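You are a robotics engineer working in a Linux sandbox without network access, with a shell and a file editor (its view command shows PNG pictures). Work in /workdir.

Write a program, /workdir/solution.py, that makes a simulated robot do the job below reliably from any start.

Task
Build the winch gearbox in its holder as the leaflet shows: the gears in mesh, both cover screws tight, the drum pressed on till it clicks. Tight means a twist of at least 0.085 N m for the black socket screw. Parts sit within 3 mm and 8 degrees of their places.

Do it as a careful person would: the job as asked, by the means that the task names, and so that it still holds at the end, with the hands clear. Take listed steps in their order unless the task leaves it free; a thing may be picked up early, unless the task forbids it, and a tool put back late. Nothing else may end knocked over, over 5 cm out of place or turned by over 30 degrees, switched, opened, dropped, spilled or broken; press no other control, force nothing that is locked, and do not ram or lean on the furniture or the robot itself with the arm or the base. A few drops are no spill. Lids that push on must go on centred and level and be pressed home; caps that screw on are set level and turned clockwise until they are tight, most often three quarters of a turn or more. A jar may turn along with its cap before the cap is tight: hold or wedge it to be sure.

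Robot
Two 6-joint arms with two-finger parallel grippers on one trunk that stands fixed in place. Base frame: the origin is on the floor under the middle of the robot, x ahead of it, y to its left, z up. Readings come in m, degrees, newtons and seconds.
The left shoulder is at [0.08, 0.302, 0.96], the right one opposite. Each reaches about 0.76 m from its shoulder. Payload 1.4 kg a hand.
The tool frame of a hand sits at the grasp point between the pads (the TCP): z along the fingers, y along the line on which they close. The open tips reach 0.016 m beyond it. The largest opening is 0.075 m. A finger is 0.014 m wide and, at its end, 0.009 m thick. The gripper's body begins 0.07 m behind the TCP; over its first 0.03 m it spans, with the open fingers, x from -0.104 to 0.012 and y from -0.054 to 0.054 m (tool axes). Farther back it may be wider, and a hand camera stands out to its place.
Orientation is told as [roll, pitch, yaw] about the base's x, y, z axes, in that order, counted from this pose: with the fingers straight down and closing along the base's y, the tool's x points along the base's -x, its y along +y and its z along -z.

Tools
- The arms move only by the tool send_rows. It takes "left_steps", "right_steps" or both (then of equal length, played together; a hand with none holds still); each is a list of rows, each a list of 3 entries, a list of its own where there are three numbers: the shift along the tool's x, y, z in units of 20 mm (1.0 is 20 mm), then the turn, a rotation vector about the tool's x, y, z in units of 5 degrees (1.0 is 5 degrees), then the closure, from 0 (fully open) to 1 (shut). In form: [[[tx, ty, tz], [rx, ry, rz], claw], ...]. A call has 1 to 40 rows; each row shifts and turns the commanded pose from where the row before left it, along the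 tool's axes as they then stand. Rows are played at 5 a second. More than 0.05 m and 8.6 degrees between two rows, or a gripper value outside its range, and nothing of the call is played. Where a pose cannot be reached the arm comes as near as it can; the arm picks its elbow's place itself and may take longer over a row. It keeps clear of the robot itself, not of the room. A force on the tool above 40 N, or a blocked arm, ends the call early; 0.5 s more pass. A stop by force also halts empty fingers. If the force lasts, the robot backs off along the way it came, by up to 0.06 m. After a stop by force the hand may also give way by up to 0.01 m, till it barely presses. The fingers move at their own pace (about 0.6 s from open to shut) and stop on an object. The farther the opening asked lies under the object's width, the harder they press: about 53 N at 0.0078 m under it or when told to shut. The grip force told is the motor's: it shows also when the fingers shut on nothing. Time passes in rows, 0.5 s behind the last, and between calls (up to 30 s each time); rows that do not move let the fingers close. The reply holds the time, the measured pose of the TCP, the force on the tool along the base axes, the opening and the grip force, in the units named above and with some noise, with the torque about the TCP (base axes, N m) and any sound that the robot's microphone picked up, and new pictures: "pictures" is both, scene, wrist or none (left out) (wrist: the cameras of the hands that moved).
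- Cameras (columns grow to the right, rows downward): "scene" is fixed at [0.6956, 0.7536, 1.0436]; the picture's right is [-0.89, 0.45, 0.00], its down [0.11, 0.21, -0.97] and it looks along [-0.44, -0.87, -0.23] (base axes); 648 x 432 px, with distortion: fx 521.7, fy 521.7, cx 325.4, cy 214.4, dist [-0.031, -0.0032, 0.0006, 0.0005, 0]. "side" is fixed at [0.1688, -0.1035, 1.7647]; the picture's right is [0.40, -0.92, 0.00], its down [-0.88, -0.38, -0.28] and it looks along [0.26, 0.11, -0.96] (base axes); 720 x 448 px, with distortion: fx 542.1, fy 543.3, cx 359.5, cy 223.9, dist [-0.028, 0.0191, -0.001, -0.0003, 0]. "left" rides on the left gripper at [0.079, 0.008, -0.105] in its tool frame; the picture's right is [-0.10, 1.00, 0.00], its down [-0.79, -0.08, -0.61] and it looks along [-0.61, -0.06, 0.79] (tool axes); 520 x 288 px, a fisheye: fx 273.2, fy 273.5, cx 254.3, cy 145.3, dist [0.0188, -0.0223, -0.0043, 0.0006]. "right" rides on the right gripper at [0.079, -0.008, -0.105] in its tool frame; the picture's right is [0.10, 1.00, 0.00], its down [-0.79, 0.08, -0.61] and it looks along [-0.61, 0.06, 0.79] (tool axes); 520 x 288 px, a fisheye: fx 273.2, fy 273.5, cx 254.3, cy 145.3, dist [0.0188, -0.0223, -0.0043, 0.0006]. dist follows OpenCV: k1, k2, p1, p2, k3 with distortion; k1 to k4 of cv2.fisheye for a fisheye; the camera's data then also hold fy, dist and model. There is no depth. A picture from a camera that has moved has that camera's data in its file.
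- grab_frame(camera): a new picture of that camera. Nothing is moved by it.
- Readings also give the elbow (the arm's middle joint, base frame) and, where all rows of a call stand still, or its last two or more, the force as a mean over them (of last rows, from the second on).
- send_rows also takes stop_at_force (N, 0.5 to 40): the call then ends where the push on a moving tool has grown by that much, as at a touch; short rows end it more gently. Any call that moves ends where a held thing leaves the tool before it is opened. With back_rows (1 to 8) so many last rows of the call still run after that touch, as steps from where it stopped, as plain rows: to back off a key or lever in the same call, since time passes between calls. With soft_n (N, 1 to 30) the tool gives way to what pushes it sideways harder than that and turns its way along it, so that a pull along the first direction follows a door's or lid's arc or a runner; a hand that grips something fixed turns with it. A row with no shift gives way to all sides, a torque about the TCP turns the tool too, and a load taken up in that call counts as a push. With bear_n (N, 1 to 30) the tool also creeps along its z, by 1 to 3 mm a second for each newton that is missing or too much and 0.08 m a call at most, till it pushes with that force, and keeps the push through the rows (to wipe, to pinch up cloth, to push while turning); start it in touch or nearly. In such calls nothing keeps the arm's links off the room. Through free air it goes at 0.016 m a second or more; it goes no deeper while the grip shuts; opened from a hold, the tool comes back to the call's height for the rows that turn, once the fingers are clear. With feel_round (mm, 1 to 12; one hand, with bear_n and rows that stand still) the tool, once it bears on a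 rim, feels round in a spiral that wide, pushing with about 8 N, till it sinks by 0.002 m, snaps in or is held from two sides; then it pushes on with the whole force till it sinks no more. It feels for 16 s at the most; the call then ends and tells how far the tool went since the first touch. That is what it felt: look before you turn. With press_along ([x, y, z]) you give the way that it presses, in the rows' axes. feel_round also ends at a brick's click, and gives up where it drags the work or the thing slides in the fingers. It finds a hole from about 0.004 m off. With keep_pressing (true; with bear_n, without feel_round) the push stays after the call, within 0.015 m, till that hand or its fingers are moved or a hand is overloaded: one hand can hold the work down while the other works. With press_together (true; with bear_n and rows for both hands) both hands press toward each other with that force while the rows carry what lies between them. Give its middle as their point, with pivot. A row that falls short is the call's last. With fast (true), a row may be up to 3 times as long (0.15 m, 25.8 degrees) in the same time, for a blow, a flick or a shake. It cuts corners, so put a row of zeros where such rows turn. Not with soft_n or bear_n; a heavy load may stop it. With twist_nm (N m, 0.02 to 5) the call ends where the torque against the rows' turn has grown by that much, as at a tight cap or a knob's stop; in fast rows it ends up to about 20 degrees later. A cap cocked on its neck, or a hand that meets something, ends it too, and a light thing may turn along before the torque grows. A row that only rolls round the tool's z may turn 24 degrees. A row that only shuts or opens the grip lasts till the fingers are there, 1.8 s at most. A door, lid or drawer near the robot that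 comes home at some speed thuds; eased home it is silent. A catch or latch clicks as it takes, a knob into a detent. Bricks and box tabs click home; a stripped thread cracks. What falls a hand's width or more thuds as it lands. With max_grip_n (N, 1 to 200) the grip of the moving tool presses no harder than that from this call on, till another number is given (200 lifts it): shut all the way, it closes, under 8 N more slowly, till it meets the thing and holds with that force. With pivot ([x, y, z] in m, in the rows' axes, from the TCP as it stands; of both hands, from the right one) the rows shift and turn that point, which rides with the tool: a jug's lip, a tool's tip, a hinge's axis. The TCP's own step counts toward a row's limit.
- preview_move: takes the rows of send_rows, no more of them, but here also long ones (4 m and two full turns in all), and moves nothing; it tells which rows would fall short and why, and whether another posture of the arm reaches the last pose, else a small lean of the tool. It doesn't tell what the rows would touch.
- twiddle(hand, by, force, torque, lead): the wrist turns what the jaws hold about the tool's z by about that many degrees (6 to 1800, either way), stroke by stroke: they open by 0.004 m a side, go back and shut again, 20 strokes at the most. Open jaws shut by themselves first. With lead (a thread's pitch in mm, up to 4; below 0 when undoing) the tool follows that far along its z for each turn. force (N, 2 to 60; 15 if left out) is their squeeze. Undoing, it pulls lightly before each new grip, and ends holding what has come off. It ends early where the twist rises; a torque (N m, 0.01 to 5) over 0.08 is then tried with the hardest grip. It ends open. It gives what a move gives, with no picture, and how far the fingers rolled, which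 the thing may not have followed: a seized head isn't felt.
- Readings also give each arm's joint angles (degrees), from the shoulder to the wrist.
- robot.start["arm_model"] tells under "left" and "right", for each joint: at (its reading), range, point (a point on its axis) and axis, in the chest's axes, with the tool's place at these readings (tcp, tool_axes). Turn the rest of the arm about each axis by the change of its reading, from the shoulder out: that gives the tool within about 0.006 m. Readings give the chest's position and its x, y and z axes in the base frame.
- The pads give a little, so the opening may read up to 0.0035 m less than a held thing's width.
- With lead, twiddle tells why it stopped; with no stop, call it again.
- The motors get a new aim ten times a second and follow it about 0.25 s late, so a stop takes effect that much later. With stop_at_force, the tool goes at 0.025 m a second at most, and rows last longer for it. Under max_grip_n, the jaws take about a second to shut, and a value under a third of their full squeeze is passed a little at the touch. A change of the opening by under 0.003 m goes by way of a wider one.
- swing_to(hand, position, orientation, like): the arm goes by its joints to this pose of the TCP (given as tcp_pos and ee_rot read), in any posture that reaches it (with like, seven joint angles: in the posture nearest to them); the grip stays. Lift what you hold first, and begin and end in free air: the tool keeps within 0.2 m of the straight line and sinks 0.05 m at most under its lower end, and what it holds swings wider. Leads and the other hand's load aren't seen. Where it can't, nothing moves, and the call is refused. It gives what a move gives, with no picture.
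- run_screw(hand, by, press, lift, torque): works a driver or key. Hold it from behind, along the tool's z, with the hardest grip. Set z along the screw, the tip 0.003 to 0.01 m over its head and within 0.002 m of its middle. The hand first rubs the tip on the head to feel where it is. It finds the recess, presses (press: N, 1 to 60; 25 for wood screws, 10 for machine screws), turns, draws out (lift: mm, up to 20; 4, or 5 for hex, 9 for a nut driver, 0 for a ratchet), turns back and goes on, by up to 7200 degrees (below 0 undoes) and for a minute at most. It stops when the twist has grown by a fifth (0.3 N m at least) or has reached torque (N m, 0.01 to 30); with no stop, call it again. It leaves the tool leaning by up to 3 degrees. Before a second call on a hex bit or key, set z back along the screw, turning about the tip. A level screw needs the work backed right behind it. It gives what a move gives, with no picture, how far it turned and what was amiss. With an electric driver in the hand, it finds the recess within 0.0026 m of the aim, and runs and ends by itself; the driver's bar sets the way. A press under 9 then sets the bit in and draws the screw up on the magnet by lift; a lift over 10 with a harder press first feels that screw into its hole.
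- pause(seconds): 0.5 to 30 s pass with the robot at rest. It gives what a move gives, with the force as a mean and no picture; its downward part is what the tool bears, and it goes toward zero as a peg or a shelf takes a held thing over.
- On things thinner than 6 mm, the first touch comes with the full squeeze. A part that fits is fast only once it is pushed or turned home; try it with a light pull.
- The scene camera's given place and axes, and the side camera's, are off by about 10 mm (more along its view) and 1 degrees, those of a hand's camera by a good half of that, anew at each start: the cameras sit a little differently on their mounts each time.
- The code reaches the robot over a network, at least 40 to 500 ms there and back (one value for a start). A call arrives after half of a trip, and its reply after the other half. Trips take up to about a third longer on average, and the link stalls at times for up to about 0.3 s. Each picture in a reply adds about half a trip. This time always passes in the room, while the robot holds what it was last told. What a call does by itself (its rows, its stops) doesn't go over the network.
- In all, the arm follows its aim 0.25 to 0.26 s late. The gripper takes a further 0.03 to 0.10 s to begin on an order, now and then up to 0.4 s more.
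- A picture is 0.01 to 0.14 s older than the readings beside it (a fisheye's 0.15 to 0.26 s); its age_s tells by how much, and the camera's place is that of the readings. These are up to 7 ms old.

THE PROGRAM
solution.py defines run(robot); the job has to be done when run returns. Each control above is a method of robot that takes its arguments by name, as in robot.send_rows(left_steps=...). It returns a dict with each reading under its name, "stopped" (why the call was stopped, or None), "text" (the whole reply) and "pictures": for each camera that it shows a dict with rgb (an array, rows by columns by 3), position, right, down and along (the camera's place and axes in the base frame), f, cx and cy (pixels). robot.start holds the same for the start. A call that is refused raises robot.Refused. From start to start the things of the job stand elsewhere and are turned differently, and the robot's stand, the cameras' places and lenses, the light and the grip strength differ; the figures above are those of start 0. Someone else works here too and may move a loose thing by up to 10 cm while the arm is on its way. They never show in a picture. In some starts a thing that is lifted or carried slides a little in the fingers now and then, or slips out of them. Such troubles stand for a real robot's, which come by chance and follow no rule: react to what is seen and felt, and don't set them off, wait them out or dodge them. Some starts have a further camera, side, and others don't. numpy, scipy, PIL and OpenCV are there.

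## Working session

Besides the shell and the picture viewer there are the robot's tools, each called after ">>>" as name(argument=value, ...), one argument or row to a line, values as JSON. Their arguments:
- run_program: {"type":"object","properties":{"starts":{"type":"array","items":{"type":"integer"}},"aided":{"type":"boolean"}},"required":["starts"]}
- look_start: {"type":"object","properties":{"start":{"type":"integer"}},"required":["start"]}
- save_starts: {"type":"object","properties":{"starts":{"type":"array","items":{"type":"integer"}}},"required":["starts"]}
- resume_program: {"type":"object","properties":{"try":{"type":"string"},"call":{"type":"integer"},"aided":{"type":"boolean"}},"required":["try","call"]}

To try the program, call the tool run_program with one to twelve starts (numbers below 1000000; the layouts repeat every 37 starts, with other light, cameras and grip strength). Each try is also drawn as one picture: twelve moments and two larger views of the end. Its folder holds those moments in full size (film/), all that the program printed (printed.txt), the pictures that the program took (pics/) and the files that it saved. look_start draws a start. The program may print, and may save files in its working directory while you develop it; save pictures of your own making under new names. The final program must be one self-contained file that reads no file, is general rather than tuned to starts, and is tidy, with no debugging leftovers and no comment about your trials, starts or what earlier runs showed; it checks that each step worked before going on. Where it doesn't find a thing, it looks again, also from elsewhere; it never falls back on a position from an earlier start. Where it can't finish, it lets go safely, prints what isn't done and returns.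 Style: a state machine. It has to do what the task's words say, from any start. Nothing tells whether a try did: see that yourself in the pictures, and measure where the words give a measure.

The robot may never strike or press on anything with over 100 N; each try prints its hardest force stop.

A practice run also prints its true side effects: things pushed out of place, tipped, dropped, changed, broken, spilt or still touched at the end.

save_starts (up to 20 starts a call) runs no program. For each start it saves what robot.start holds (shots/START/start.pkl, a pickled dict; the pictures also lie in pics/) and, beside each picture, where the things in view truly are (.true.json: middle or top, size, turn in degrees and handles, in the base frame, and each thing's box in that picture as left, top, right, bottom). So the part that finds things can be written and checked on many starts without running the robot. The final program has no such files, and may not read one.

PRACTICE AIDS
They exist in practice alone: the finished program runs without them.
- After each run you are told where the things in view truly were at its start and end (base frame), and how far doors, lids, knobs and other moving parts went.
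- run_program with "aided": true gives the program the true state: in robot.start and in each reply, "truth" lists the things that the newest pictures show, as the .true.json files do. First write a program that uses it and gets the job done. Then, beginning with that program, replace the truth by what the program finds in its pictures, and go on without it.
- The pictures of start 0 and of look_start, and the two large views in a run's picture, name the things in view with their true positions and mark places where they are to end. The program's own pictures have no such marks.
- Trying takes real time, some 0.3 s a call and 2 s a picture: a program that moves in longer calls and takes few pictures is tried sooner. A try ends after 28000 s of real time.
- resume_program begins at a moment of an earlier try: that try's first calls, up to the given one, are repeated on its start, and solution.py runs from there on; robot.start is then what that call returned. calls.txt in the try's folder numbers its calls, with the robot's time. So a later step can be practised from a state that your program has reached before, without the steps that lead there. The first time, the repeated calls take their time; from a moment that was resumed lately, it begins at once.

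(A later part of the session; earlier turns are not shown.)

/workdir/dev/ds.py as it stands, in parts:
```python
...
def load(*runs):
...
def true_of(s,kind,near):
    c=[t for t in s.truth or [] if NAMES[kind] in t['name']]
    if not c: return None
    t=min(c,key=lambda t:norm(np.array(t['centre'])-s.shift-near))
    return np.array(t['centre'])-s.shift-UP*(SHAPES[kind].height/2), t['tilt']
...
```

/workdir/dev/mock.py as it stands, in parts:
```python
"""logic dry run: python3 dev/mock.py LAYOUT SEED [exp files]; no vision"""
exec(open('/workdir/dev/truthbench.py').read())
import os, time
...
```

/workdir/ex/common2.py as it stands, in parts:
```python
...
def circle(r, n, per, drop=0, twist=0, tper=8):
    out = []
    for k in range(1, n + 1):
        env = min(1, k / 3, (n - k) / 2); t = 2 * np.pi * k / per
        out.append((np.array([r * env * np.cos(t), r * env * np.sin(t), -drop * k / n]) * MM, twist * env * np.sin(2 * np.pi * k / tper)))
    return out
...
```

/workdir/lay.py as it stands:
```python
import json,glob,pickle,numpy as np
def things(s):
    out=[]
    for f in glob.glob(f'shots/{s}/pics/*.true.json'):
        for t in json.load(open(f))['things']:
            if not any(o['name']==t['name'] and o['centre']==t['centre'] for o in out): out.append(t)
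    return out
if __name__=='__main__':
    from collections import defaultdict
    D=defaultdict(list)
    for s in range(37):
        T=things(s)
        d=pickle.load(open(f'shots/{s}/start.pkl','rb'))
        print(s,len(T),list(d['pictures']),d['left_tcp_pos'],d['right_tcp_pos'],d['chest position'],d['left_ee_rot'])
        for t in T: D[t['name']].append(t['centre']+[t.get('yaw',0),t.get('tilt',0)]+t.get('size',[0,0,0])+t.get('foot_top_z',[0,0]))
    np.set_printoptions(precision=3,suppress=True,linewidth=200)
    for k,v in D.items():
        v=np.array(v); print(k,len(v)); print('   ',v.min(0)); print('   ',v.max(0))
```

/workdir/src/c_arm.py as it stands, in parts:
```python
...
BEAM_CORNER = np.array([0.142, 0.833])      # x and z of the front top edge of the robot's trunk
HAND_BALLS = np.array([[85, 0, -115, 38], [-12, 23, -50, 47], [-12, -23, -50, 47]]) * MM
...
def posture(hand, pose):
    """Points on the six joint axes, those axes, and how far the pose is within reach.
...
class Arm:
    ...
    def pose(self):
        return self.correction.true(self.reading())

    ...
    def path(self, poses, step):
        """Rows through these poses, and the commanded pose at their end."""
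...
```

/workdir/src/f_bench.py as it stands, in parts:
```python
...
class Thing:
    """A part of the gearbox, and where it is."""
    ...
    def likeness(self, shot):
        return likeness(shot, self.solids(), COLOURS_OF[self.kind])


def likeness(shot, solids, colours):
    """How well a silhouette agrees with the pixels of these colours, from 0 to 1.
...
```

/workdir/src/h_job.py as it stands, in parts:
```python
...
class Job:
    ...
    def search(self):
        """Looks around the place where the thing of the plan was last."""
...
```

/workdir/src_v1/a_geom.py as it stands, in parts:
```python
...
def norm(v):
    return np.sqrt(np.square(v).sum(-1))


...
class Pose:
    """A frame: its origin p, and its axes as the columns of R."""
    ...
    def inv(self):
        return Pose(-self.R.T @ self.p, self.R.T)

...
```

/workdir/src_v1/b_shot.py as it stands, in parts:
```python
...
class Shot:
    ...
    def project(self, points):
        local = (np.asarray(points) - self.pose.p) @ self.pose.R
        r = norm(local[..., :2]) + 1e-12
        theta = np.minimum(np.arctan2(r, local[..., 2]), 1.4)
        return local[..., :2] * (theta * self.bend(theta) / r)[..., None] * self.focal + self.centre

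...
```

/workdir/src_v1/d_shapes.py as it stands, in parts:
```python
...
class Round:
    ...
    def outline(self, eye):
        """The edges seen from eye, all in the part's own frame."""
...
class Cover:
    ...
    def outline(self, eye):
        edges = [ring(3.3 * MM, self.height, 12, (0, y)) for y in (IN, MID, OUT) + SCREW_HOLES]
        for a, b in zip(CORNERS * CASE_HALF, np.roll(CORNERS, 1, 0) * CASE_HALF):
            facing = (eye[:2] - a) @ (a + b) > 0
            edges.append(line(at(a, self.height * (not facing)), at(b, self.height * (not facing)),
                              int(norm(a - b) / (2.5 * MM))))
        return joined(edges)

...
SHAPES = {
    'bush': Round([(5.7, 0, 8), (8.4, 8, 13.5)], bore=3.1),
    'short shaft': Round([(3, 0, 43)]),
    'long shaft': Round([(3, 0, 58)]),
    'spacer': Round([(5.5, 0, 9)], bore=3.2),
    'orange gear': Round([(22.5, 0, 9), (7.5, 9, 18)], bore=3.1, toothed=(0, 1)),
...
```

```bash
cd /workdir && sed -n 60,260p src/g_plan.py; cat src/e_relief.py
```

```text
    return (min(spare / 0.03, 1) + min(np.log(room), 1.8) + 2 * view - (swivel(arm, pose) / 110) ** 2 / 2
            - 5 * across)


class Plan:
    """Which arm takes a thing and how, and the pose in which the thing is to be left."""

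    def __init__(self, arm, thing, angles, opening):
        self.arm, self.thing, self.angles, self.opening = arm, thing, angles, opening
        self.merit = self.goal = self.step = None

    def grasp(self):
        return grasp_of(self.thing, *self.angles)

    def held(self):
        return self.grasp().inv() @ self.thing.pose


def best(plans):
    return max((plan for plan in plans if plan and plan.merit > -np.inf), key=lambda plan: plan.merit, default=None)


def plan_grasp(arm, thing, relief, tilt, roll=0, askew=False):
    """The best way for this arm to take the thing with this lean of the fingers, or None."""
    width = GRIPS[thing.kind].width
    sight = thing.pose @ ring(width / 2, max(GRIPS[thing.kind].height, 3 * MM), 8)[0]
    if thing.kind == 'cover':
        ways = [(side + skew, abs(skew)) for side in (-90, 90) for skew in (range(-25, 26, 5) if askew else (0,))]
    else:
        ways = [(yaw, 0) for yaw in range(-180, 180, 6 if askew else 12)]
    for spread in (14 * MM, 8 * MM):
        plans = []
        for yaw, skew in ways:
            across = (width + 14 * MM * np.sin(np.radians(skew))) / np.cos(np.radians(skew))
            plan = Plan(arm, thing, (yaw, tilt, roll), min(across + spread, OPENING))
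            plan.merit = (rate(arm, relief, plan.grasp(), (width, plan.opening), 0.02, sight)
                          - 0.04 * (abs(tilt) + skew + 2 * abs(roll)) + 50 * spread)
            plans.append(plan)
        if best(plans):
            return best(plans)
    return None


def plan_goal(arm, kind, held, place, rise, relief, yaws):
    """The merit and the pose of the best of these turns for leaving a held part at a place."""
    width = GRIPS[kind].width
    sight = place @ ring(5 * MM, min(rise, 0.01), 8)[0]
    goals = [Pose(place.p, spin(yaw) @ place.R) for yaw in yaws]
    goals = [goal for goal in goals if abs(swivel(arm, goal @ held.inv())) < 88] or goals
    return max(((rate(arm, relief, goal @ held.inv(), (width, width + LET_GO), rise, sight), goal) for goal in goals),
               key=lambda rated: rated[0])


def plan_fitting(arms, bench, thing, step):
    """The best way to take a thing straight to its seat, or None."""
    around = bench.relief([thing])
    within = bench.relief([thing] + bench.at_place(step.place))
    seat = bench.case @ Pose([0, step.place, step.seat])
    yaws = (0,) if thing.kind == 'cover' else range(0, 360, 12)
    plans = []
    for arm in arms:
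        for tilt in (tilt for tilt in TILTS if tilt <= GRIPS[thing.kind].lean):
            plan = plan_grasp(arm, thing, around, tilt)
            if plan:
                merit, plan.goal = plan_goal(arm, thing.kind, plan.held(), seat, step.entry - step.seat + 0.015,
                                             within, yaws)
                plan.merit, plan.step = plan.merit + merit, step
                if plan.merit > -np.inf and any(p.arm is arm and p.merit > plan.merit for p in plans):
                    break
                plans.append(plan)
    return best(plans)


def free_spots(bench, thing, relief):
    """Some places on the mat with room for the thing and the fingers, the handiest first."""
    taken = (relief.layers[1][::2, ::2] > 0) | ~bench.mat
    free = cv2.distanceTransform(np.uint8(~taken), cv2.DIST_L2, 5)[::4, ::4] * CELL
    spots = CELLS[::4, ::4] + UP * TABLE
    need = min(thing.shape.radius, CASE_HALF[0]) + 0.012
    out = np.min([norm(spots[..., :2] - arm_base(hand)[:2]) for hand in HANDS], 0)
    cost = 3 * abs(out - 0.4) + norm(spots - thing.pose.p) - 6 * np.minimum(free, need + 0.035)
    kept = []
    for spot in spots[free > need][np.argsort(cost[free > need])]:
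        if len(kept) < 14 and all(norm(spot - other) > 0.03 for other in kept):
            kept.append(spot)
    return kept


def places_aside(arm, bench, thing, held, relief):
    """Poses on free places of the mat in which the arm can leave a thing that it holds so."""
    for spot in free_spots(bench, thing, relief):
        yaws = [yaw for yaw in range(-180, 180, 15) if relief.lift(Pose(spot, spin(yaw)) @ thing.shape.skin()) <= 0]
        if yaws:
            merit, goal = plan_goal(arm, thing.kind, held, Pose(spot), 0.02, relief, yaws)
            if merit > -np.inf:
                yield goal


def plans_aside(arms, bench, thing):
    """Ways to set a thing down on a free place of the mat."""
    relief = bench.relief([thing])
    plans = (list(filter(None, (plan_grasp(arm, thing, relief, tilt) for arm in arms for tilt in TILTS)))
             or list(filter(None, (plan_grasp(arm, thing, relief, tilt, roll, True) for arm in arms
                                   for tilt in (-20, -10, 20, 30, 40, 45, 50) for roll in (-10, -5, 0, 5, 10)))))
    for plan in sorted(plans, key=lambda plan: -plan.merit)[:3]:
        for plan.goal in places_aside(plan.arm, bench, thing, plan.held(), relief):
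            yield plan


def plan_staging(arms, bench, thing, step):
    """A way to set a thing down where it can be taken up again for its step, or None."""
    for plan in itertools.islice(plans_aside(arms, bench, thing), 8):
        there = Thing(thing.kind, plan.goal)
        if plan_fitting(arms, bench.with_moved(thing, there), there, step):
            return plan
    return None


def within_reach(arm, pose):
    """The pose, drawn toward the middle of the arm's range as far as it needs to be reached."""
    base = arm_base(arm.hand)
    middle = at(base + 0.33 * unit(unit(at(pose.p - base, 0)) + [0.5, 0, 0]), min(pose.p[2] + 0.02, TABLE + 0.14))
    for _ in range(12):
        lack = 4 * MM - arm.spare(pose)
        if lack < 0:
            break
        pose = pose.shifted(unit(middle - pose.p) * min(lack + 2 * MM, 0.03))
    return pose


def way_over(arm, start, goal, relief, skin):
    """Poses on a level way from over start to over goal, on which the skin clears everything."""
    turns = swivel(arm, start), swivel(arm, goal)
    leans = np.array([[start.tilt, start.roll], [goal.tilt, goal.roll]])
    count = 2 + int(max(norm(goal.p - start.p) / 0.035, norm(leans[1] - leans[0]) / 6,
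                        (abs(turns[1] - turns[0]) + abs(wrap(goal.yaw - turns[1] - start.yaw + turns[0]))) / 9))
    level = TABLE
    for _ in range(3):
        poses = []
        for share in np.linspace(0, 1, count):
            point = start.p + (goal.p - start.p) * share
            point[2] = max(point[2], level)
            yaw = turns[0] + (turns[1] - turns[0]) * share - swivel(arm, Pose(point))
            poses.append(within_reach(arm, Pose(point, attitude(yaw, *(leans[0] + (leans[1] - leans[0]) * share)))))
        lacks = [relief.lift(pose @ skin) + 0.012 for pose in poses]
        if max(lacks) < MM:
            break
        level = max(max(level, pose.p[2]) + lack for pose, lack in zip(poses, lacks) if lack > 0)
    return poses


def way_up(arm, pose, level):
    """Poses from this one up to a level, as straight as the arm's reach allows."""
    poses = [pose]
    for height in np.arange(pose.p[2] + 0.015, level, 0.015):
        poses.append(within_reach(arm, Pose(at(poses[-1].p, height), pose.R)))
    return poses


def plan_turning(arms, bench, screw):
    """The arm, and the headings from and to which its upright fingers can turn a screw clockwise."""
    relief, width = bench.relief([screw]), GRIPS['screw'].width
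    point = at(screw.pose.p, TABLE + POST_TOP + Cover.height + 2 * MM + HEEL[2])
    yaws, options = np.arange(-130, 131, 10), []
    for arm in arms:
        ahead = -swivel(arm, Pose(point))
        merits = np.array([rate(arm, relief, Pose(point, attitude(ahead + yaw, 0)), (width, width + 9 * MM), 0.02,
                                point[None]) for yaw in yaws])
        options += [(merits[k:k + count].mean() + 0.5 * count, arm, ahead + yaws[k + count - 1], ahead + yaws[k])
                    for count in range(4, 14) for k in range(len(yaws) - count + 1)]
    merit, *plan = max(options, key=lambda option: option[0])
    if merit == -np.inf:
        raise Trouble('there is no room to turn the screw')
    return plan


class Hunt:
    """Where a hole may lie around its measured place, given where a part did not go in."""
    SPOTS = np.stack(np.meshgrid(*[np.arange(-20, 21) * 0.25 * MM] * 2, [0], indexing='ij'), -1)[:, :, 0]
    CAPTURE = 0.9 * MM

    def __init__(self, yaw):
        """The pads centre a part from the sides, so there is more doubt along the heading yaw."""
        local = self.SPOTS @ spin(yaw) / MM
        self.odds = np.exp(-norm(local / (1.1, 0.7, 1)) ** 2 / 2) + 0.04 * np.exp(-norm(local / (2.4, 1.7, 1)) ** 2 / 2)

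    def missed(self, offset):
        self.odds *= 1 - 0.85 * np.exp(-(norm(self.SPOTS - at(offset, 0)) / self.CAPTURE) ** 4)

    def best(self):
        chance = cv2.GaussianBlur(self.odds, (0, 0), 2.4)
        return self.SPOTS[np.unravel_index(chance.argmax(), chance.shape)]
# --------------------------------------------------------------------------
# Room for the gripper
# --------------------------------------------------------------------------

# What each finger touches with: boxes of (lower end, upper end, front, thickness), tool frame.
FINGER_BOXES = np.array([[15.8, 4.3, -6.5, 9.3], [4.3, -11.2, -33, 10.3], [-11.2, -13.4, -33, 16],
                         [-13.4, -33, -54, 18.3], [-33, -47, -83, 24], [-47, -70, -104, 27]]) * MM
HEEL = np.array([7.5, 0, 15.8]) * MM        # the fingertips' corner toward the camera
TOE = np.array([-6.5, 0, 15.8]) * MM        # and the one away from it
BODY_BOXES = np.array([[[-104, -54, -100], [12, 54, -70]], [[-80, -36, -200], [-8, 36, -100]],
                       [[0, -14, -135], [80, 14, -112]], [[68, -24, -142], [95, 24, -100]],
                       [[95, -24, -142], [110, 24, -112]]]) * MM


def box_skin(low, high, step):
    """Points on the faces of a box."""
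    counts = np.ceil((np.array(high) - low) / step).astype(int) + 1
    index = np.indices(counts).reshape(3, -1).T
    index = index[((index == 0) | (index == counts - 1)).any(1)]
    return low + index * (np.array(high) - low) / (counts - 1)


@functools.lru_cache(maxsize=None)
def gripper_skin(width):
    """Points on the gripper at this opening."""
    half = width / 2
    finger = [box_skin([front, half, top], [HEEL[0], half + thick, end], 4 * MM if end > -0.02 else 7 * MM)
              for end, top, front, thick in FINGER_BOXES]
    finger = np.concatenate(finger)
    return np.concatenate([finger, finger * [1, -1, 1]] + [box_skin(*b, 9 * MM) for b in BODY_BOXES])


@functools.lru_cache(maxsize=None)
def headroom(width):
    """The room that each point of gripper_skin is to keep under it."""
    return np.interp(-gripper_skin(width)[:, 2], np.array([-5, -4, 30, 70]) * MM, np.array([0, 1.5, 3, 8]) * MM)


def tips_at(point, R):
    """The tool's pose with the fingertips' lowest corner level with point, and their pads over it."""
    tilt = Pose(point, R).tilt
    corner, ahead = (HEEL, 1) if tilt > -1 else (TOE, -1)
    return Pose(point + cross(UP, R[:, 1]) * ahead * np.interp(abs(tilt), (0, 20), (6.5, 4)) * MM - R @ corner, R)


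class Relief:
    """The height of everything on the table, in cells of a millimetre."""
    CORNER, SIZE = np.array([0.0, -0.55]), (900, 1150)
    MARGINS = (1, 2, 3, 5, 8, 12)

    def __init__(self, ground, solids):
        """ground is a coarser map of heights in millimetres; solids are sets of points."""
        heights = cv2.resize(ground, self.SIZE[::-1], interpolation=cv2.INTER_NEAREST)
        layer = np.zeros_like(heights)
        for points in sorted(solids, key=lambda points: points[:, 2].max()):
            cells = np.rint((points[:, :2] - self.CORNER)[:, ::-1] / MM * 8).astype(np.int32)
            cv2.fillConvexPoly(layer, cv2.convexHull(cells), round((points[:, 2].max() - TABLE) / MM), shift=3)
        self.layers = {m: cv2.dilate(np.maximum(heights, layer), disc(m)) for m in self.MARGINS}

    def under(self, points, margin):
        cells = np.rint((points[..., :2] - self.CORNER) / MM).astype(int)
        rows, columns = (np.clip(cells[..., k], 0, self.SIZE[k] - 1) for k in (0, 1))
        return TABLE + self.layers[margin][rows, columns] * MM

    def room(self, pose, *widths):
        """Millimetres that the gripper has to its sides at this pose, at each opening; 0 if none."""
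        points = pose @ np.concatenate([gripper_skin(w) for w in widths])
        points[:, 2] -= np.concatenate([headroom(w) for w in widths])
        room = 0
        for margin in self.MARGINS:
            if (points[:, 2] < self.under(points, margin)).any():
                break
            room = margin
        return room

    def lift(self, points):
        """How far the points have to rise to pass over everything."""
        return (self.under(points, self.MARGINS[-1]) - points[..., 2]).max()

    def seen(self, eye, points):
        """The share of the points to which the eye has a clear line."""
        way = np.arange(6, 90, 3)[:, None, None] * MM
        lines = points + unit(eye - points) * way
        return np.mean((lines[..., 2] > self.under(lines, 1) - MM).all(0))
```

```bash
cd /workdir && cat src/f_bench.py; sed -n 1,118p src/a_geom.py | grep -v '^$'
```

```text
# --------------------------------------------------------------------------
# Finding what is on the table
# --------------------------------------------------------------------------

WOOD = ('beech', 'table', 'bronze')
DARK = ('black', 'grey')
STEEL = ('grey', 'white', 'black', 'glass')
COLOURS_OF = {'bush': ('bronze',), 'short shaft': STEEL, 'long shaft': STEEL, 'spacer': DARK,
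              'orange gear': ('orange',), 'pinion': ('white',), 'blue gear': ('blue',),
              'cover': ('glass',), 'screw': DARK, 'drum': ('red',)}
CELL = 2 * MM
CELLS = np.stack(np.meshgrid(*(c + (np.arange(n // 2) + 0.5) * CELL for c, n in zip(Relief.CORNER, Relief.SIZE)),
                             [0.0], indexing='ij'), -1)[:, :, 0]


def cell_of(points):
    return tuple(np.clip(((points[..., :2] - Relief.CORNER) / CELL).astype(int), 0, np.array(CELLS.shape[:2]) - 1).T)


class Thing:
    """A part of the gearbox, and where it is."""

    def __init__(self, kind, pose):
        self.kind, self.pose = kind, pose

    @property
    def shape(self):
        return SHAPES[self.kind]

    def solids(self):
        return [self.pose @ solid for solid in self.shape.solids()]

    @property
    def middle(self):
        return self.pose @ at((0, 0), self.shape.height / 2)

    @property
    def lying(self):
        return self.pose.R[2, 2] < 0.7

    def bearings(self):
        """Itself, and the ways in which it could lie on its side at the same place."""
        things = [self]
        if self.kind == 'screw':
            for yaw in range(0, 360, 30):
                R = spin(yaw) @ turn([0, np.radians(75), 0])
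                things.append(Thing(self.kind, Pose(self.pose.p + UP * 4.7 * MM - R[:, 2] * self.shape.height / 2, R)))
        return things

    def likeness(self, shot):
        return likeness(shot, self.solids(), COLOURS_OF[self.kind])


def likeness(shot, solids, colours):
    """How well a silhouette agrees with the pixels of these colours, from 0 to 1.

    Also gives how many of its pixels are in view, and how far the colours lie off it, in pixels.
    """
    corners = shot.project(np.concatenate(solids))
    low = np.maximum(corners.min(0) - 8, 0).astype(int)
    high = np.minimum(corners.max(0) + 9, shot.hidden.shape[::-1]).astype(int)
    if (high - low < 12).any():
        return 0.0, 0, np.zeros(2)
    crop = np.s_[low[1]:high[1], low[0]:high[0]]
    whole = shot.paint(solids)[crop]
    inside = whole & ~shot.hidden[crop]
    own = shot.coloured(colours, crop) & grown(whole, 4)
    if inside.sum() < 0.25 * whole.sum() or not (own & inside).any():
        return 0.0, inside.sum(), np.zeros(2)
    found = own | (inside & shot.coloured(STEEL, crop))
    offset = np.mean(np.nonzero(found), 1) - np.mean(np.nonzero(inside), 1)
    score = (found & inside).sum() / (found | inside).sum() * min(1, 1.6 * own[inside].mean())
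    return score, inside.sum(), offset[::-1]


def agreement(shots, solids, colours):
    """The likeness in the two best of the pictures that show the solids large enough."""
    scores = [score * min(1, pixels / 60) for score, pixels, _ in (likeness(s, solids, colours) for s in shots)]
    return np.mean(sorted(scores)[-2:])


def centred(shot, thing):
    """The thing, shifted on its level till it lies on its colour in the picture."""
    for _ in range(3):
        middle = thing.middle
        way = shot.on_level(shot.project(middle) + thing.likeness(shot)[2], middle[2]) - middle
        thing = Thing(thing.kind, thing.pose.shifted(way))
    return thing


def shaft_fit(shot, pose, doubt):
    """A shaft's pose in the block, the share of its edges found, and that of a long one's upper end."""
    pose, share = align(shot, above(SHAPES['short shaft'], BLOCK_TOP - HOLE_FLOOR + 2 * MM), pose,
                        freedom((0.7, 0.7, 0), (doubt, doubt, 0)), 1.5)
    upper = above(SHAPES['long shaft'], SHAPES['short shaft'].height + 3 * MM)
    return pose, share, align(shot, upper, pose, freedom((0.3, 0.3, 0)))[1]


def top_view(shots, colours, z, farthest=0.5):
    """For each of CELLS, the share of the views that show these colours at that height; -1 if none."""
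    votes, total = np.zeros((2,) + CELLS.shape[:2], np.float32)
    for shot in shots:
        way = CELLS + (UP * z - shot.pose.p)
        near = (norm(way) < farthest) & (way @ shot.pose.R[:, 2] > 0.5 * norm(way))
        uv = shot.project(way[near] + shot.pose.p)
        seen = shot.shows(uv)
        near[near] = seen
        u, v = np.rint(uv[seen]).astype(int).T
        weight = norm(way[near]) ** -3
        votes[near] += weight * shot.coloured(colours)[v, u]
        total[near] += weight
    return np.where(total > 0, votes / (total + 1e-9), -1)


def find_slab(view, half):
    """The level frame of the rectangle that stands out best in a top view, and how well."""
    reach = int((norm(half) + 0.012) / CELL)
    spots = np.dstack(np.meshgrid(*[np.arange(-reach, reach + 1) * CELL] * 2, indexing='ij'))
    best = Pose([0, 0, TABLE]), 0.0
    for yaw in range(-90, 90, 3):
        beyond = (abs(spots @ spin(yaw)[:2, :2]) - half).max(2)
        inside, around = beyond < 0, (beyond > 0) & (beyond < 0.01)
        merit = cv2.filter2D(np.maximum(view, 0), -1, np.float32(inside / inside.sum() - around / around.sum()))
        if merit.max() > best[1]:
            best = Pose(at(CELLS[np.unravel_index(merit.argmax(), merit.shape)], TABLE), spin(yaw)), merit.max()
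    return best


def nearest_views(shots, points):
    """The two pictures that show the points best."""
    rated = [(shot.shows(shot.project(points)).mean(), norm(shot.pose.p - points.mean(0)), shot) for shot in shots]
    return [shot for share, _, shot in sorted(rated, key=lambda r: r[1] / (r[0] ** 2 + 1e-6))[:2] if share > 0.5]


def fit_slab(shots, outline, pose, turns=(0, 180)):
    """The best fit of an outline near a rough pose, which may be the wrong way round."""
    fits = []
    for yaw in turns:
        fit, shares = Pose(pose.p, spin(yaw) @ pose.R), [0.0]
        for k, shot in enumerate(nearest_views(shots, pose @ outline(UP)[0])):
            fit, share = align(shot, outline, fit, freedom((0, 0, 2), (3, 3, 0)), 0 if k else 2.5)
            shares.append(share)
        fits.append((fit, np.mean(shares[1:] or shares)))
    return max(fits, key=lambda fit: fit[1])


def find_case(shots):
    pose, merit = find_slab(top_view(shots, ('purple',), TABLE + FLOOR, 0.35), CASE_HALF)
    if merit < 0.3:
        return None
    pose, share = fit_slab(shots, case_outline, pose)
    filled = max(likeness(shot, [pose @ solid for solid in CASE_SOLIDS], ('purple',))[0] for shot in shots)
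    return pose if share > 0.5 and filled > 0.8 else None


def covers(pose, half, point):
    return (abs((pose.inv() @ point)[:2]) < half).all()


class Bench:
    """The table as far as it is known: the case, the parts, and all that is in the way."""

    def __init__(self):
        self.case = self.block = self.rest = None
        self.loose, self.fitted = [], []
        self.ground = np.zeros(CELLS.shape[:2], np.uint8)
        self.mat = self.bare = np.zeros(CELLS.shape[:2], bool)

    def fixtures(self):
        stem = box((5 * MM, 5 * MM), 0, 80 * MM, (0, KEY_HOLE))
        groups = ((self.case, CASE_SOLIDS + [HOLDER]), (self.block, [BLOCK, stem, KEY_HANDLE]), (self.rest, REST_BARS))
        return [pose @ solid for pose, solids in groups if pose for solid in solids]

    def relief(self, without=()):
        things = [thing for thing in self.loose + self.fitted if thing not in without]
        return Relief(self.ground, self.fixtures() + [solid for thing in things for solid in thing.solids()])

    def of_kind(self, kind):
        return [thing for thing in self.loose if thing.kind == kind]

    def at_place(self, place):
        """The fitted parts on the axis at this place of the case."""
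        axis = self.case @ at((0, place), 0)
        return [thing for thing in self.fitted if norm((thing.pose.p - axis)[:2]) < 4 * MM]

    def with_moved(self, thing, there):
        """The bench as it would be with a loose thing at another place."""
        bench = copy.copy(self)
        bench.loose = [there if other is thing else other for other in self.loose]
        return bench

    def swap_names(self, thing, kind):
        """The thing has proved to be of this kind, so one that was taken for such is of its kind."""
        others = self.of_kind(kind)
        if others:
            others[0].kind, others[0].pose = thing.kind, Pose(at(others[0].middle, thing.pose.p[2]))
        thing.kind = kind
        self.loose.append(self.loose.pop(self.loose.index(thing)))

    def find_again(self, shots, lost):
        """Looks for one thing in new pictures; whether it was found."""
        others = self.loose = [thing for thing in self.loose if thing is not lost]
        found = self.sight_cover(shots) if lost.kind == 'cover' else self.sightings(shots, [lost.kind], others)
        self.loose = others + found
        return bool(found)

    def read(self, shots, wanted):
        """Takes in a round of pictures. wanted are the kinds of the parts that are not fitted yet."""
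        self.read_ground(shots)
        self.read_block(shots)
        self.loose = self.sight_cover(shots) if 'cover' in wanted else []
        self.loose += self.sightings(shots, wanted)

    def read_block(self, shots):
        """The block is found by the red key that stands at one of its ends."""
        key = find_slab(top_view(shots, ('red',), TABLE + KEY_HANDLE[:, 2].mean()), KEY_HANDLE.max(0)[:2] - (0, KEY_HOLE))[0]
        guesses = [key @ Pose([0, 0, 0], spin(yaw + half)) @ Pose([0, -KEY_HOLE, 0])
                   for yaw in (-6, -3, 0, 3, 6) for half in (0, 180)]
        fits = [fit_slab(shots, block_outline, guess, (0,)) for guess in guesses + [self.block] if guess]
        pose, share = max(fits, key=lambda fit: fit[1] + agreement(shots, [fit[0] @ BLOCK], WOOD))
        if share > 0.25:
            self.block = pose

    def shafts_in_block(self, shots):
        """A rating for each length of shaft in each hole of the block that holds one."""
        for y in BLOCK_HOLES:
            pose = Pose(self.block @ at((0, y), HOLE_FLOOR))
            fits = [shaft_fit(shot, pose, 1) for shot in nearest_views(shots, pose.p[None] + UP * 0.04)]
            if fits and np.mean([fit[1] for fit in fits]) > 0.42:
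                yield 1.5, Thing('short shaft', pose)
                yield 1.5 + np.mean([fit[2] for fit in fits]), Thing('long shaft', pose)

    def sight_cover(self, shots):
        """The cover, on its rest or flat on the table."""
        found = []
        for z in (REST_TOP, 0) if self.rest else (REST_TOP,):
            pose, merit = find_slab(top_view(shots, ('glass',), TABLE + z + 4 * MM), CASE_HALF)
            if merit > 0.3:
                found.append(fit_slab(shots, SHAPES['cover'].outline, pose.shifted(UP * z)))
        if not found:
            return []
        pose = max(found, key=lambda fit: fit[1])[0]
        if pose.p[2] > TABLE + REST_TOP / 2:
            self.rest = pose.shifted(-UP * REST_TOP)
        return [Thing('cover', pose)]

    def read_ground(self, shots):
        """Maps the mat, the bare table, and the height of the large things that stand on it.

        Dark things count as boxes; white ones, like the leaflet, rise away from the robot.
        """
        teal, wood, dark, white = (top_view(shots, colours, MAT) for colours in
                                   (('mat',), ('table', 'beech'), DARK, ('white',)))
        _, patches, stats, _ = cv2.connectedComponentsWithStats(np.uint8(grown(grown(teal > 0.5, -2), 4)))
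        if len(stats) < 2:
            raise Trouble('the cutting mat is not in view')
        self.mat = grown(patches == 1 + stats[1:, cv2.CC_STAT_AREA].argmax(), -2)
        self.bare = self.mat | (wood > 0.3)
        near, right = np.percentile(CELLS[self.bare][:, :2], 0.3, axis=0)
        other = (teal >= 0) & (teal + wood < 0.12) & (CELLS[..., 0] > near + 0.015) & (CELLS[..., 1] > right + 0.015)
        boxes = grown(grown(other & (dark > 0.5), -9), 9)
        _, patches = cv2.connectedComponents(np.uint8(grown(grown(other & ~boxes, -7), 7)))
        slopes = (np.bincount(patches.ravel(), white.ravel() > 0.6) * CELL ** 2 > 0.003)[patches] & (patches > 0)
        depth = np.zeros(slopes.shape)
        for k in range(1, len(depth)):
            depth[k] = np.where(slopes[k] | ((teal[k] < 0) & (depth[k - 1] > 0)), depth[k - 1] + CELL, 0)
        heights = np.maximum(np.where(depth > 0, 1.45 * depth + 8 * MM, 0), grown(boxes, 13) * 0.08)
        self.ground = np.minimum(heights / MM, 255).astype(np.uint8)

    def floor_at(self, point):
        """The height on which a part stands at this point; None where none is to be expected."""
        for cover in self.of_kind('cover'):
            if covers(cover.pose, CASE_HALF - 2 * MM, point):
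                return cover.pose.p[2] + cover.shape.height
        if covers(self.case, HOLDER.max(0)[:2], point) or (self.block and covers(self.block, BLOCK_HALF, point)):
            return None
        return TABLE

    def on_table(self, thing):
        """Whether the thing has bare table around it, or stands on the cover."""
        around = ring(thing.shape.radius + 9 * MM, 0, 24, thing.middle)[0]
        return thing.pose.p[2] > TABLE + 5 * MM or self.bare[cell_of(around)].mean() > 0.45

    def blobs(self, shots, kind):
        """Places for a thing of this kind under the blobs of its colour, each with its nearest picture."""
        shape, found = SHAPES[kind], []
        floors = {TABLE} | {cover.pose.p[2] + cover.shape.height for cover in self.of_kind('cover')}
        for shot in shots:
            mask = grown(grown(shot.coloured(COLOURS_OF[kind]), 1), -1)
            _, _, stats, centres = cv2.connectedComponentsWithStats(np.uint8(mask))
            for z in floors:
                feet = shot.on_level(centres[1:], z + shape.height / 2) - UP * shape.height / 2
                away = norm(feet - shot.pose.p)
                size = stats[1:, cv2.CC_STAT_AREA] * (away / shot.focal[0]) ** 2
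                size /= shape.radius * (1.8 * shape.radius + shape.height)
                for k in np.nonzero((away < 0.42) & (size > 0.25) & (size < 2.5))[0]:
                    thing = Thing(kind, Pose(at(feet[k], z)))
                    if self.floor_at(thing.pose.p) == z and self.on_table(thing):
                        found.append((away[k] / min(size[k], 0.7), thing, shot))
        kept = []
        for _, thing, shot in sorted(found, key=lambda blob: blob[0]):
            if sum(norm(thing.pose.p - other.pose.p) < 6 * MM for other, _ in kept) < 2:
                kept.append((thing, shot))
        return kept

    def sightings(self, shots, wanted, known=()):
        """The likeliest places of the wanted parts, apart from the known things."""
        rated = list(self.shafts_in_block(shots)) if self.block else []
        for kind in sorted(set(wanted) - {'cover', 'short shaft', 'long shaft'}):
            for thing, shot in self.blobs(shots, kind):
                for bearing in thing.bearings():
                    guess = centred(shot, bearing)
                    if guess.likeness(shot)[0] < 0.35:
                        continue
                    colour = agreement(shots, guess.solids(), COLOURS_OF[kind])
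                    edges = [align(view, guess.shape.outline, centred(view, guess).pose, freedom(shifts=(1, 1, 0)))[1]
                             for view in nearest_views(shots, guess.middle[None])]
                    if colour > 0.3 and edges:
                        rated.append((np.mean(edges) + 0.3 * colour - 0.05 * guess.lying, guess))
        found, wanted = [], list(wanted)
        for score, thing in sorted(rated, key=lambda pair: -pair[0]):
            apart = all(norm((thing.middle - other.middle)[:2]) > thing.shape.radius + other.shape.radius
                        for other in found + [other for other in known if other.kind != 'cover'])
            if score > 0.35 and apart and thing.kind in wanted:
                wanted.remove(thing.kind)
                found.append(thing)
        return found
"""Builds the winch gearbox in its holder, in the order of the leaflet.
The hand cameras find their own place from the grid of the cutting mat, and
that corrects the arms' readings. Each part is found by its colour, measured
by its edges, carried on a path that is checked against a model of the table
top, put in by sight and touch, and looked at again before the next step.
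Lengths are in metres, angles in degrees unless a name says otherwise.
"""
import collections
import copy
import functools
import itertools
import cv2
import numpy as np
MM = 0.001
TABLE = 0.740                       # height of the table top
MAT = TABLE + 0.5 * MM              # height of the cutting mat's face
GRID = 0.020                        # pitch of the lines on the mat
UP = np.array([0.0, 0.0, 1.0])
FINGERS_DOWN = np.diag([-1.0, 1.0, -1.0])
NEXT, LAST = np.array([1, 2, 0]), np.array([2, 0, 1])
HANDS = ('left', 'right')
SIDE = {'left': 1.0, 'right': -1.0}
class Trouble(Exception):
    """A step did not go as it should; the text says what was seen or felt."""
# --------------------------------------------------------------------------
# Poses
# --------------------------------------------------------------------------
def norm(v):
    return np.sqrt(np.square(v).sum(-1))
def unit(v):
    return v / (norm(v)[..., None] + 1e-12)
def cross(a, b):
    return a.take(NEXT, -1) * b.take(LAST, -1) - a.take(LAST, -1) * b.take(NEXT, -1)
def turn(rotvec):
    return cv2.Rodrigues(np.asarray(rotvec, float))[0]
def rotvec(R):
    return cv2.Rodrigues(R)[0].ravel()
def angle_between(A, B):
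    return np.degrees(np.arccos(np.clip((np.trace(A.T @ B) - 1) / 2, -1, 1)))
def wrap(angle, period=360.0):
    return (angle + period / 2) % period - period / 2
def spin(yaw):
    return turn(UP * np.radians(yaw))
def attitude(yaw, tilt, roll=0.0):
    """Tool axes: the fingers lean by tilt toward the heading yaw, and by roll to its left."""
    return spin(yaw) @ turn([np.radians(roll), 0, 0]) @ turn([0, -np.radians(tilt), 0]) @ FINGERS_DOWN
def at(xy, z):
    return np.array([xy[0], xy[1], z], float)
class Pose:
    """A frame: its origin p, and its axes as the columns of R."""
    def __init__(self, p, R=None):
        self.p = np.array(p, float)
        self.R = np.eye(3) if R is None else np.array(R, float)
    def __matmul__(self, other):
        if isinstance(other, Pose):
            return Pose(self.p + self.R @ other.p, self.R @ other.R)
        return np.asarray(other) @ self.R.T + self.p
    def inv(self):
        return Pose(-self.R.T @ self.p, self.R.T)
    def shifted(self, shift):
        return Pose(self.p + shift, self.R)
    def nudged(self, step):
        """Turned about its origin by step[:3] (radians) and shifted by step[3:]."""
        return Pose(self.p + step[3:], turn(step[:3]) @ self.R)
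    def minus(self, other):
        return np.concatenate([rotvec(self.R @ other.R.T), self.p - other.p])
    def toward(self, other, share):
        return self.nudged(other.minus(self) * share)
    @property
    def yaw(self):
        """Heading of a tool frame, told by its closing axis."""
        return np.degrees(np.arctan2(-self.R[0, 1], self.R[1, 1]))
    @property
    def tilt(self):
        return np.degrees(np.arctan2(-self.R[2, 0], -self.R[2, 2]))
    @property
    def roll(self):
        return np.degrees(np.arcsin(self.R[2, 1]))
```

```bash
cd /workdir && cat > /tmp/t4.py <<'E'
import sys; sys.path.insert(0,'/workdir/dev')
from lib import *
import glob,re,collections
for f in glob.glob('/workdir/runs/*/prev.pkl'):
    D=pickle.load(open(f,'rb')); print(f,len(D))
D=pickle.load(open('/workdir/runs/031_start2/prev.pkl','rb'))+pickle.load(open('/workdir/runs/031_start7/prev.pkl','rb'))
print(collections.Counter(re.sub(r'[-\d.]+','#',d[4])[:170] for d in D).most_common(8))
for h,p,R,_,t in D[:130]:
    P=Pose(p,R); pts,ax,sp=posture(h,P); out=pts[4]-pts[0]
    if 'body' in t: print(np.round(p*1e3),round(P.yaw),round(P.tilt),'across',round(np.degrees(np.arctan2(out[1],out[0]))),'spare',round(sp*1e3),'elbow',np.round(pts[2]*1e3),'knuckle',np.round(pts[3]*1e3),t[:90])
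E
python3 /tmp/t4.py 2>&1 | cut -c1-260
```

```text
/workdir/runs/014_start1/prev.pkl 332
/workdir/runs/031_start7/prev.pkl 83
/workdir/runs/031_start2/prev.pkl 83
[('right hand would fall short: row #, # (row #: the arm would meet the other arm; short by # m and # degrees; no clear posture reaches the last pose from here; it does with', 66), ('every row is in reach', 37), ('right hand would fall short: row # (row #: the
[217.  -3. 768.] 77 0 across 64 spare 4 elbow [ 140. -137. 1169.] knuckle [ 226.   38. 1009.] right hand would fall short: row 3 (row 3: the arm would meet the robot's body; short by 0
[202. -35. 824.] 49 5 across 61 spare 11 elbow [ 116. -201. 1207.] knuckle [ 219.  -18. 1067.] right hand would fall short: row 3 (row 3: the arm would meet the robot's body; short by 0
[202. -35. 824.] 49 5 across 61 spare 11 elbow [ 116. -201. 1207.] knuckle [ 219.  -18. 1067.] right hand would fall short: row 3 (row 3: the arm would meet the robot's body; short by 0
```

View /workdir/start0/pics/000_scene.png

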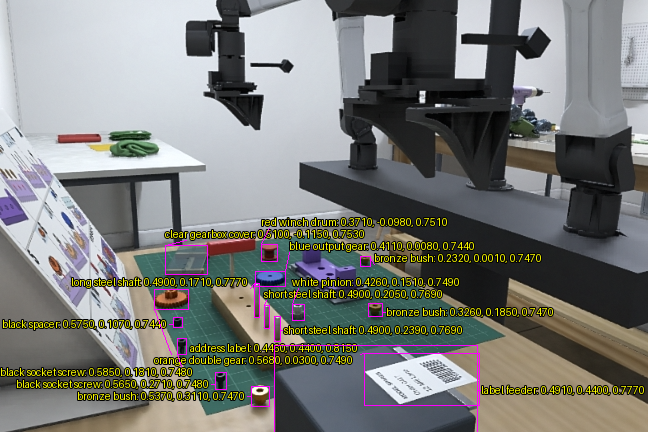

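```bash
cd /workdir && cat > /tmp/t4.py <<'E'
import sys; sys.path.insert(0,'/workdir/dev')
from lib import *
import glob,re,collections
D=pickle.load(open('/workdir/runs/031_start2/prev.pkl','rb'))+pickle.load(open('/workdir/runs/031_start7/prev.pkl','rb'))
seen=set()
for h,p,R,_,t in sorted(D,key=lambda d:d[1][1]):
    P=Pose(p,R); pts,ax,sp=posture(h,P); out=pts[4]-pts[0]; ac=np.degrees(np.arctan2(out[1],out[0]))
    if 'other arm' in t or tuple(p) in seen or (ac<58 and 'every' in t): continue
    seen.add(tuple(p)); print(np.round(p*1e3).astype(int),round(P.yaw),round(P.tilt),'ac',round(ac),'sp',round(sp*1e3),'cam',np.round(P@HAND_BALLS[0,:3]*1e3).astype(int),t[36:150] if 'every' not in t else 'OK')
print('---- older: near the mast')
for f in glob.glob('/workdir/runs/02*/*.pkl'):
    if 'log' not in f: print(f)
E
python3 /tmp/t4.py 2>&1 | cut -c1-230; python3 - <<'E'
import pickle,re
f=open('/workdir/runs/030_start2/log.pkl','rb')
import os
for run in ('030_start2','030_start29','031_start7'):
    f=open(f'/workdir/runs/{run}/log.pkl','rb'); i=0
    while True:
        try: e=pickle.load(f)
        except EOFError: break
        r=e[2]
        if isinstance(r,dict) and "robot's body" in r.get('text',''):
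            h='right'
            print(run,i,r['right_tcp_pos'],r['right_ee_rot'],r['right_joint angles'],[l for l in r['text'].split('\n') if 'body' in l][0][:200])
        i+=1
    print(list(r.keys())) if run=='031_start7' else 0
E
```

```text
[202 -35 824] 49 5 ac 61 sp 11 cam [ 140 -106  931] row 3: the arm would meet the robot's body; short by 0.013 m and 1.0 degrees; no clear posture reaches the last po
[217  -3 768] 77 0 ac 64 sp 4 cam [197 -87 882] row 3: the arm would meet the robot's body; short by 0.013 m and 1.0 degrees; no clear posture reaches the last po
[203  -1 896] 136 24 ac 60 sp 12 cam [292 -87 967] OK
[242   6 880] 128 8 ac 62 sp 7 cam [303 -73 982] OK
[209  11 871] 141 -1 ac 72 sp -11 cam [274 -42 987] OK
[201  13 868] 6 10 ac 64 sp 4 cam [ 97   2 966] OK
[241  17 834] 80 11 ac 61 sp 10 cam [224 -88 930] OK
[237  26 899] 112 7 ac 64 sp 4 cam [ 274  -65 1003] OK
[204  41 841] 38 4 ac 65 sp 2 cam [131 -16 950] OK
[237  43 772] 49 12 ac 62 sp 5 cam [168 -38 867] OK
[236  52 799] 15 13 ac 63 sp 6 cam [132  24 893] OK
[223  70 890] -17 16 ac 67 sp -1 cam [115 102 978] OK
[380 116 892] 10 -10 ac 48 sp -75 cam [ 316  105 1019] row 3: joint 4 at its end (1 is at the shoulder); short by 0.059 m and 8.0 degrees; no clear posture reaches the l
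---- older: near the mast
/workdir/runs/023_start0/state_288.pkl
/workdir/runs/023_start0/state_305.pkl
/workdir/runs/023_start0/state_240.pkl
/workdir/runs/023_start0/state_277.pkl
/workdir/runs/023_start0/state_235.pkl
/workdir/runs/023_start0/state_293.pkl
/workdir/runs/023_start0/state_223.pkl
/workdir/runs/023_start0/state_217.pkl
/workdir/runs/023_start0/state_219.pkl
/workdir/runs/029_start2/out.pkl
/workdir/runs/029_start29/out.pkl
/workdir/runs/020_start0/state_93.pkl
/workdir/runs/020_start0/state_70.pkl
/workdir/runs/020_start0/state_31.pkl
/workdir/runs/020_start0/state_82.pkl
/workdir/runs/020_start0/state_48.pkl
/workdir/runs/020_start0/state_106.pkl
/workdir/runs/020_start0/state_59.pkl
/workdir/runs/021_start0/state_154.pkl
/workdir/runs/021_start0/state_263.pkl
/workdir/runs/021_start0/state_198.pkl
/workdir/runs/021_start0/state_141.pkl
/workdir/runs/021_start0/state_184.pkl
/workdir/runs/021_start0/state_214.pkl
/workdir/runs/021_start0/state_252.pkl
/workdir/runs/021_start0/state_226.pkl
/workdir/runs/021_start0/state_130.pkl
/workdir/runs/021_start0/state_239.pkl
/workdir/runs/021_start0/state_165.pkl
/workdir/runs/021_start0/state_119.pkl
/workdir/runs/021_start0/state_176.pkl
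/workdir/runs/025_start0/state_64.pkl
/workdir/runs/025_start0/state_39.pkl
/workdir/runs/025_start0/state_53.pkl
/workdir/runs/025_start0/state_27.pkl
030_start2 52 [0.2252, 0.028, 0.8078] [-2.1, -1.2, 60.1] [63.8, 38.4, 0.0, 93.3, 47.2, 92.2, 3.7] right hand out of reach, approached as far as the arm can: row 17 (row 17: the arm would meet the robot's body; short by 0.031 m and 0.0 degrees)
030_start2 60 [0.2141, 0.1215, 0.8718] [-2.0, 9.9, 119.8] [76.7, 60.5, 0.0, 40.6, 84.8, 98.2, -42.8] right hand out of reach, approached as far as the arm can: row 5 (row 5: the arm would meet the robot's body; short by 0.006 m and 4.0 degrees)
030_start2 68 [0.2157, 0.1244, 0.8725] [-3.0, 8.9, 119.3] [76.6, 59.6, 0.0, 41.9, 83.0, 98.2, -42.6] right hand out of reach, approached as far as the arm can: row 5 (row 5: the arm would meet the robot's body; short by 0.006 m and 4.0 degrees)
031_start7 33 [0.1894, -0.3086, 0.8795] [0.3, 14.5, -1.4] [-3.1, -1.7, 0.0, 134.6, 61.6, 90.1, -1.6] right hand out of reach, approached as far as the arm can: row 9 (row 9: the arm would meet the robot's body; short by 0.007 m and 1.0 degrees)
031_start7 179 [0.1879, -0.0449, 0.8061] [-1.3, 2.2, 14.2] [57.0, 24.2, 0.0, 117.9, 40.4, 89.5, 42.7] stopped in row 8 (right hand): the arm was blocked (arm near the robot's body); the commanded pose is now the measured one
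031_start7 181 [0.1887, -0.0444, 0.8106] [-1.4, 2.6, 17.2] [57.2, 24.4, 0.0, 116.4, 42.1, 89.4, 40.0] stopped in row 5 (right hand): the arm was blocked (arm near the robot's body); the commanded pose is now the measured one
['stopped', 'text', 't', 'left_tcp_pos', 'left_ee_rot', 'left_wrist_force', 'left_mean force', 'left_wrist_torque', 'left_gripper_width', 'left_gripper_force', 'left_joint angles', 'left_elbow', 'right_tcp_pos', 'right_ee_rot', 'right_wrist_force', 'right_mean force', 'right_wrist_torque', 'right_gripper_width', 'right_gripper_force', 'right_joint angles', 'right_elbow', "right joints allow a turn about the tool's z of", 'chest position', 'chest axes', 'stops so far', 'truth', 'pictures']
```

```bash
cd /workdir && ls runs/026*/ | head -20; cat > /tmp/t4.py <<'E'
import sys; sys.path.insert(0,'/workdir/dev')
from lib import *
import glob,re
D=[]
for f in glob.glob('/workdir/runs/*/prev*.pkl')+glob.glob('/workdir/runs/026*/*.pkl'):
    if 'log' in f: continue
    d=pickle.load(open(f,'rb')); print(f,len(d),type(d[0]),len(d[0])); D+=d
rows=[]
for e in D:
    h,p,R,t=e[0],e[1],e[2],e[-1]
    if not isinstance(t,str): continue
    ok='every row' in t; body="robot's body" in t
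    if not(ok or body): continue
    P=Pose(p,R); beam=(norm(np.maximum((P@HAND_BALLS[:,:3])[:,::2]-BEAM_CORNER,0))-HAND_BALLS[:,3])
    m=re.search(r'short by ([\d.]+)',t)
    if beam.min()<.04 and (ok==(beam.min()<0.003) or (ok and beam[1:].min()<.02)) or (body and beam.min()>=.04): rows.append((p[1],h,np.round(p*1e3).astype(int),round(P.yaw),round(P.tilt),np.round(beam*1e3).astype(int),'OK' if ok else 'short '+m.group(1)))
for r in sorted(rows,key=lambda r:abs(r[0])): print(*r[1:])
from lay import things
for s in range(37):
    n=[(t['name'][-10:],np.round(np.array(t['centre'][:2])*1e3).astype(int).tolist()) for t in things(s) if t['centre'][0]<.225 and t['centre'][2]<.78]
    if n: print(s,n)
E
cd /workdir; PYTHONPATH=/workdir python3 /tmp/t4.py 2>&1 | cut -c1-200
```

```text
calls.txt
film
film.png
log.pkl
log.txt
pics
printed.txt
solution.py
Traceback (most recent call last):
  File "/tmp/t4.py", line 2, in <module>
    from lib import *
  File "/workdir/dev/lib.py", line 3, in <module>
    exec(compile(_src,'src','exec'))
    ~~~~^^^^^^^^^^^^^^^^^^^^^^^^^^^^
  File "src", line 14, in <module>
ModuleNotFoundError: No module named 'cv2'
```

```bash
cd /workdir && echo $PYTHONPATH; sed -i "1a sys.path.append('/workdir')" /tmp/t4.py; head -c 600 runs/026_start*/log.txt | head -12; grep -n "preview" runs/026_start*/solution.py | head -5; python3 /tmp/t4.py 2>&1 | cut -c1-200
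```

```text
   2    1.6 0.14 -20 20 model 0.18 left hand would fall short: row 25, 26, 27, 28, 29, 30, 31, 32 (row 25: the arm would meet the robot's body; short by 0.003 m and 0.0 degrees; no clear posture reaches the last pose from here)
   3    1.6 0.14 -20 0 model 0.18 left hand would fall short: row 28, 29, 30, 31, 32 (row 28: the arm would meet the robot's body; short by 0.004 m and 0.0 degrees; no clear posture reaches the last pose 
   4    1.6 0.14 -20 -30 model 0.19 left hand would fall short: row 24, 25, 26, 27, 28, 29, 30, 31, 32 (row 24: the arm would meet the robot's body; short by 0.007 m a1897:                r = robot.preview_move(left_steps=r0 + a.rows(s, e, .00401))
/workdir/runs/014_start1/prev.pkl 332 <class 'tuple'> 5
/workdir/runs/031_start7/prev.pkl 83 <class 'tuple'> 5
/workdir/runs/031_start2/prev.pkl 83 <class 'tuple'> 5
right [217  -3 768] 77 0 [36  8 53] short 0.013
left [264   4 770] -43 19 [ 3 87 56] OK
right [158  -4 863] 116 -20 [133  26  30] short 0.085
left [198  10 763] 31 -15 [25 17 41] OK
left [196  12 849] -40 16 [64 48 30] short 0.015
right [202 -35 824] 49 5 [60 17 46] short 0.013
right [202 -35 824] 49 5 [60 17 46] short 0.013
left [204  40 819] -101 28 [61 47  8] short 0.032
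right [174  46 835] 83 24 [37  7 28] short 0.082
left [191  52 855] -92 -17 [126  50  23] short 0.034
right [232 -57 792] 104 -8 [97 16 61] short 0.02
right [184 -58 853] -26 3 [92 46 34] short 0.012
left [190 -62 846] -8 36 [19 22 19] OK
right [231 -63 801] 91 -15 [97 20 65] OK
right [194 -65 775] 11 8 [ 6  5 13] OK
right [239 -70 758] 113 30 [111  34  77] short 0.011
left [185 -76 864] -69 10 [91 58 38] short 0.049
left [182 -84 856] -37 34 [32 34 25] short 0.036
left [155 -92 864] -62 38 [32 34 31] short 0.091
right [194 -98 875] 120 3 [143  49  67] short 0.01
left [202 102 820] -128 41 [109  52  19] short 0.023
right [158 104 844] 122 41 [62 11 28] short 0.111
left [ 161 -120  873] -109 33 [73 53 42] short 0.079
left [223 129 836] -100 -18 [127  63  24] short 0.015
left [230 135 773] -147 7 [137  49  23] short 0.045
right [208 159 854] 112 1 [129  35  63] short 0.032
left [ 158 -167  839] 12 18 [51 10 12] short 0.062
left [207 170 817] -103 35 [62 50  9] short 0.018
right [220 185 778] 86 32 [31  7 53] short 0.041
right [ 197 -186  780] 57 -20 [52  5 43] short 0.018
right [173 195 828] 149 25 [115   7  22] short 0.132
left [151 196 851] -68 33 [30 24 19] short 0.058
right [ 166 -213  875] -15 -5 [127  55  50] short 0.015
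right [177 224 859] 41 14 [79 33 45] short 0.065
left [153 228 845] 12 18 [57 16 17] short 0.031
left [152 233 840] 14 23 [42 10 11] short 0.037
left [174 244 863] 73 12 [87 35 50] short 0.037
left [224 256 809] 96 7 [84 18 61] short 0.008
right [ 210 -305  848] -94 27 [72 65 32] short 0.01
right [ 177 -321  809] -9 -10 [66 16  9] short 0.043
right [ 184 -326  845] -38 4 [83 42 25] short 0.032
left [221 328 789] 18 15 [ 6 24 39] short 0.015
left [197 328 823] -75 6 [62 42  7] short 0.031
left [172 336 873] -85 -19 [140  53  37] short 0.051
left [226 371 807] -54 18 [21 56 21] short 0.004
left [224 378 758] -104 -5 [72 53  9] short 0.035
right [ 181 -380  860] 39 7 [93 37 51] short 0.027
2 [('ronze bush', [222, 121]), ('cket screw', [221, -75])]
7 [('ouble gear', [188, -42]), ('cket screw', [221, 204])]
8 [('ronze bush', [205, 56]), ('ack spacer', [201, 7]), ('ouble gear', [206, -148])]
28 [('ouble gear', [183, 144])]
34 [('ite pinion', [206, 308]), ('winch drum', [224, -137])]
35 [('ronze bush', [206, -49]), ('utput gear', [204, -124]), ('cket screw', [216, -33]), ('winch drum', [184, 139])]
```

```bash
cd /workdir && cat > /tmp/t3.py <<'E'
import sys; sys.path.insert(0,'/workdir/dev')
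from ds import *
S=[s for s in load('031_start7') if s.n==177]; s=S[0]
print(s.located, true_of(s,'orange gear',s.thing.p), s.thing.p, Thing('orange gear',s.thing).likeness(s), s.mat_colour)
im=cv2.resize(s.rgb,None,fx=2,fy=2).astype(np.uint8)
pts,_=SHAPES['orange gear'].outline(s.thing.inv()@s.pose.p)
for q in s.project(s.thing@pts): cv2.circle(im,(int(q[0]*2),int(q[1]*2)),1,(0,255,255),-1)
cv2.imwrite('/workdir/v/t.png',im[:,:,::-1])
E
python3 /tmp/t3.py
```

```text
False (array([ 0.1885, -0.052 ,  0.74  ]), 0) [ 0.1856 -0.0535  0.74  ] (0.0, np.int64(5065), array([0., 0.])) [ 62. 104.  92.]
```

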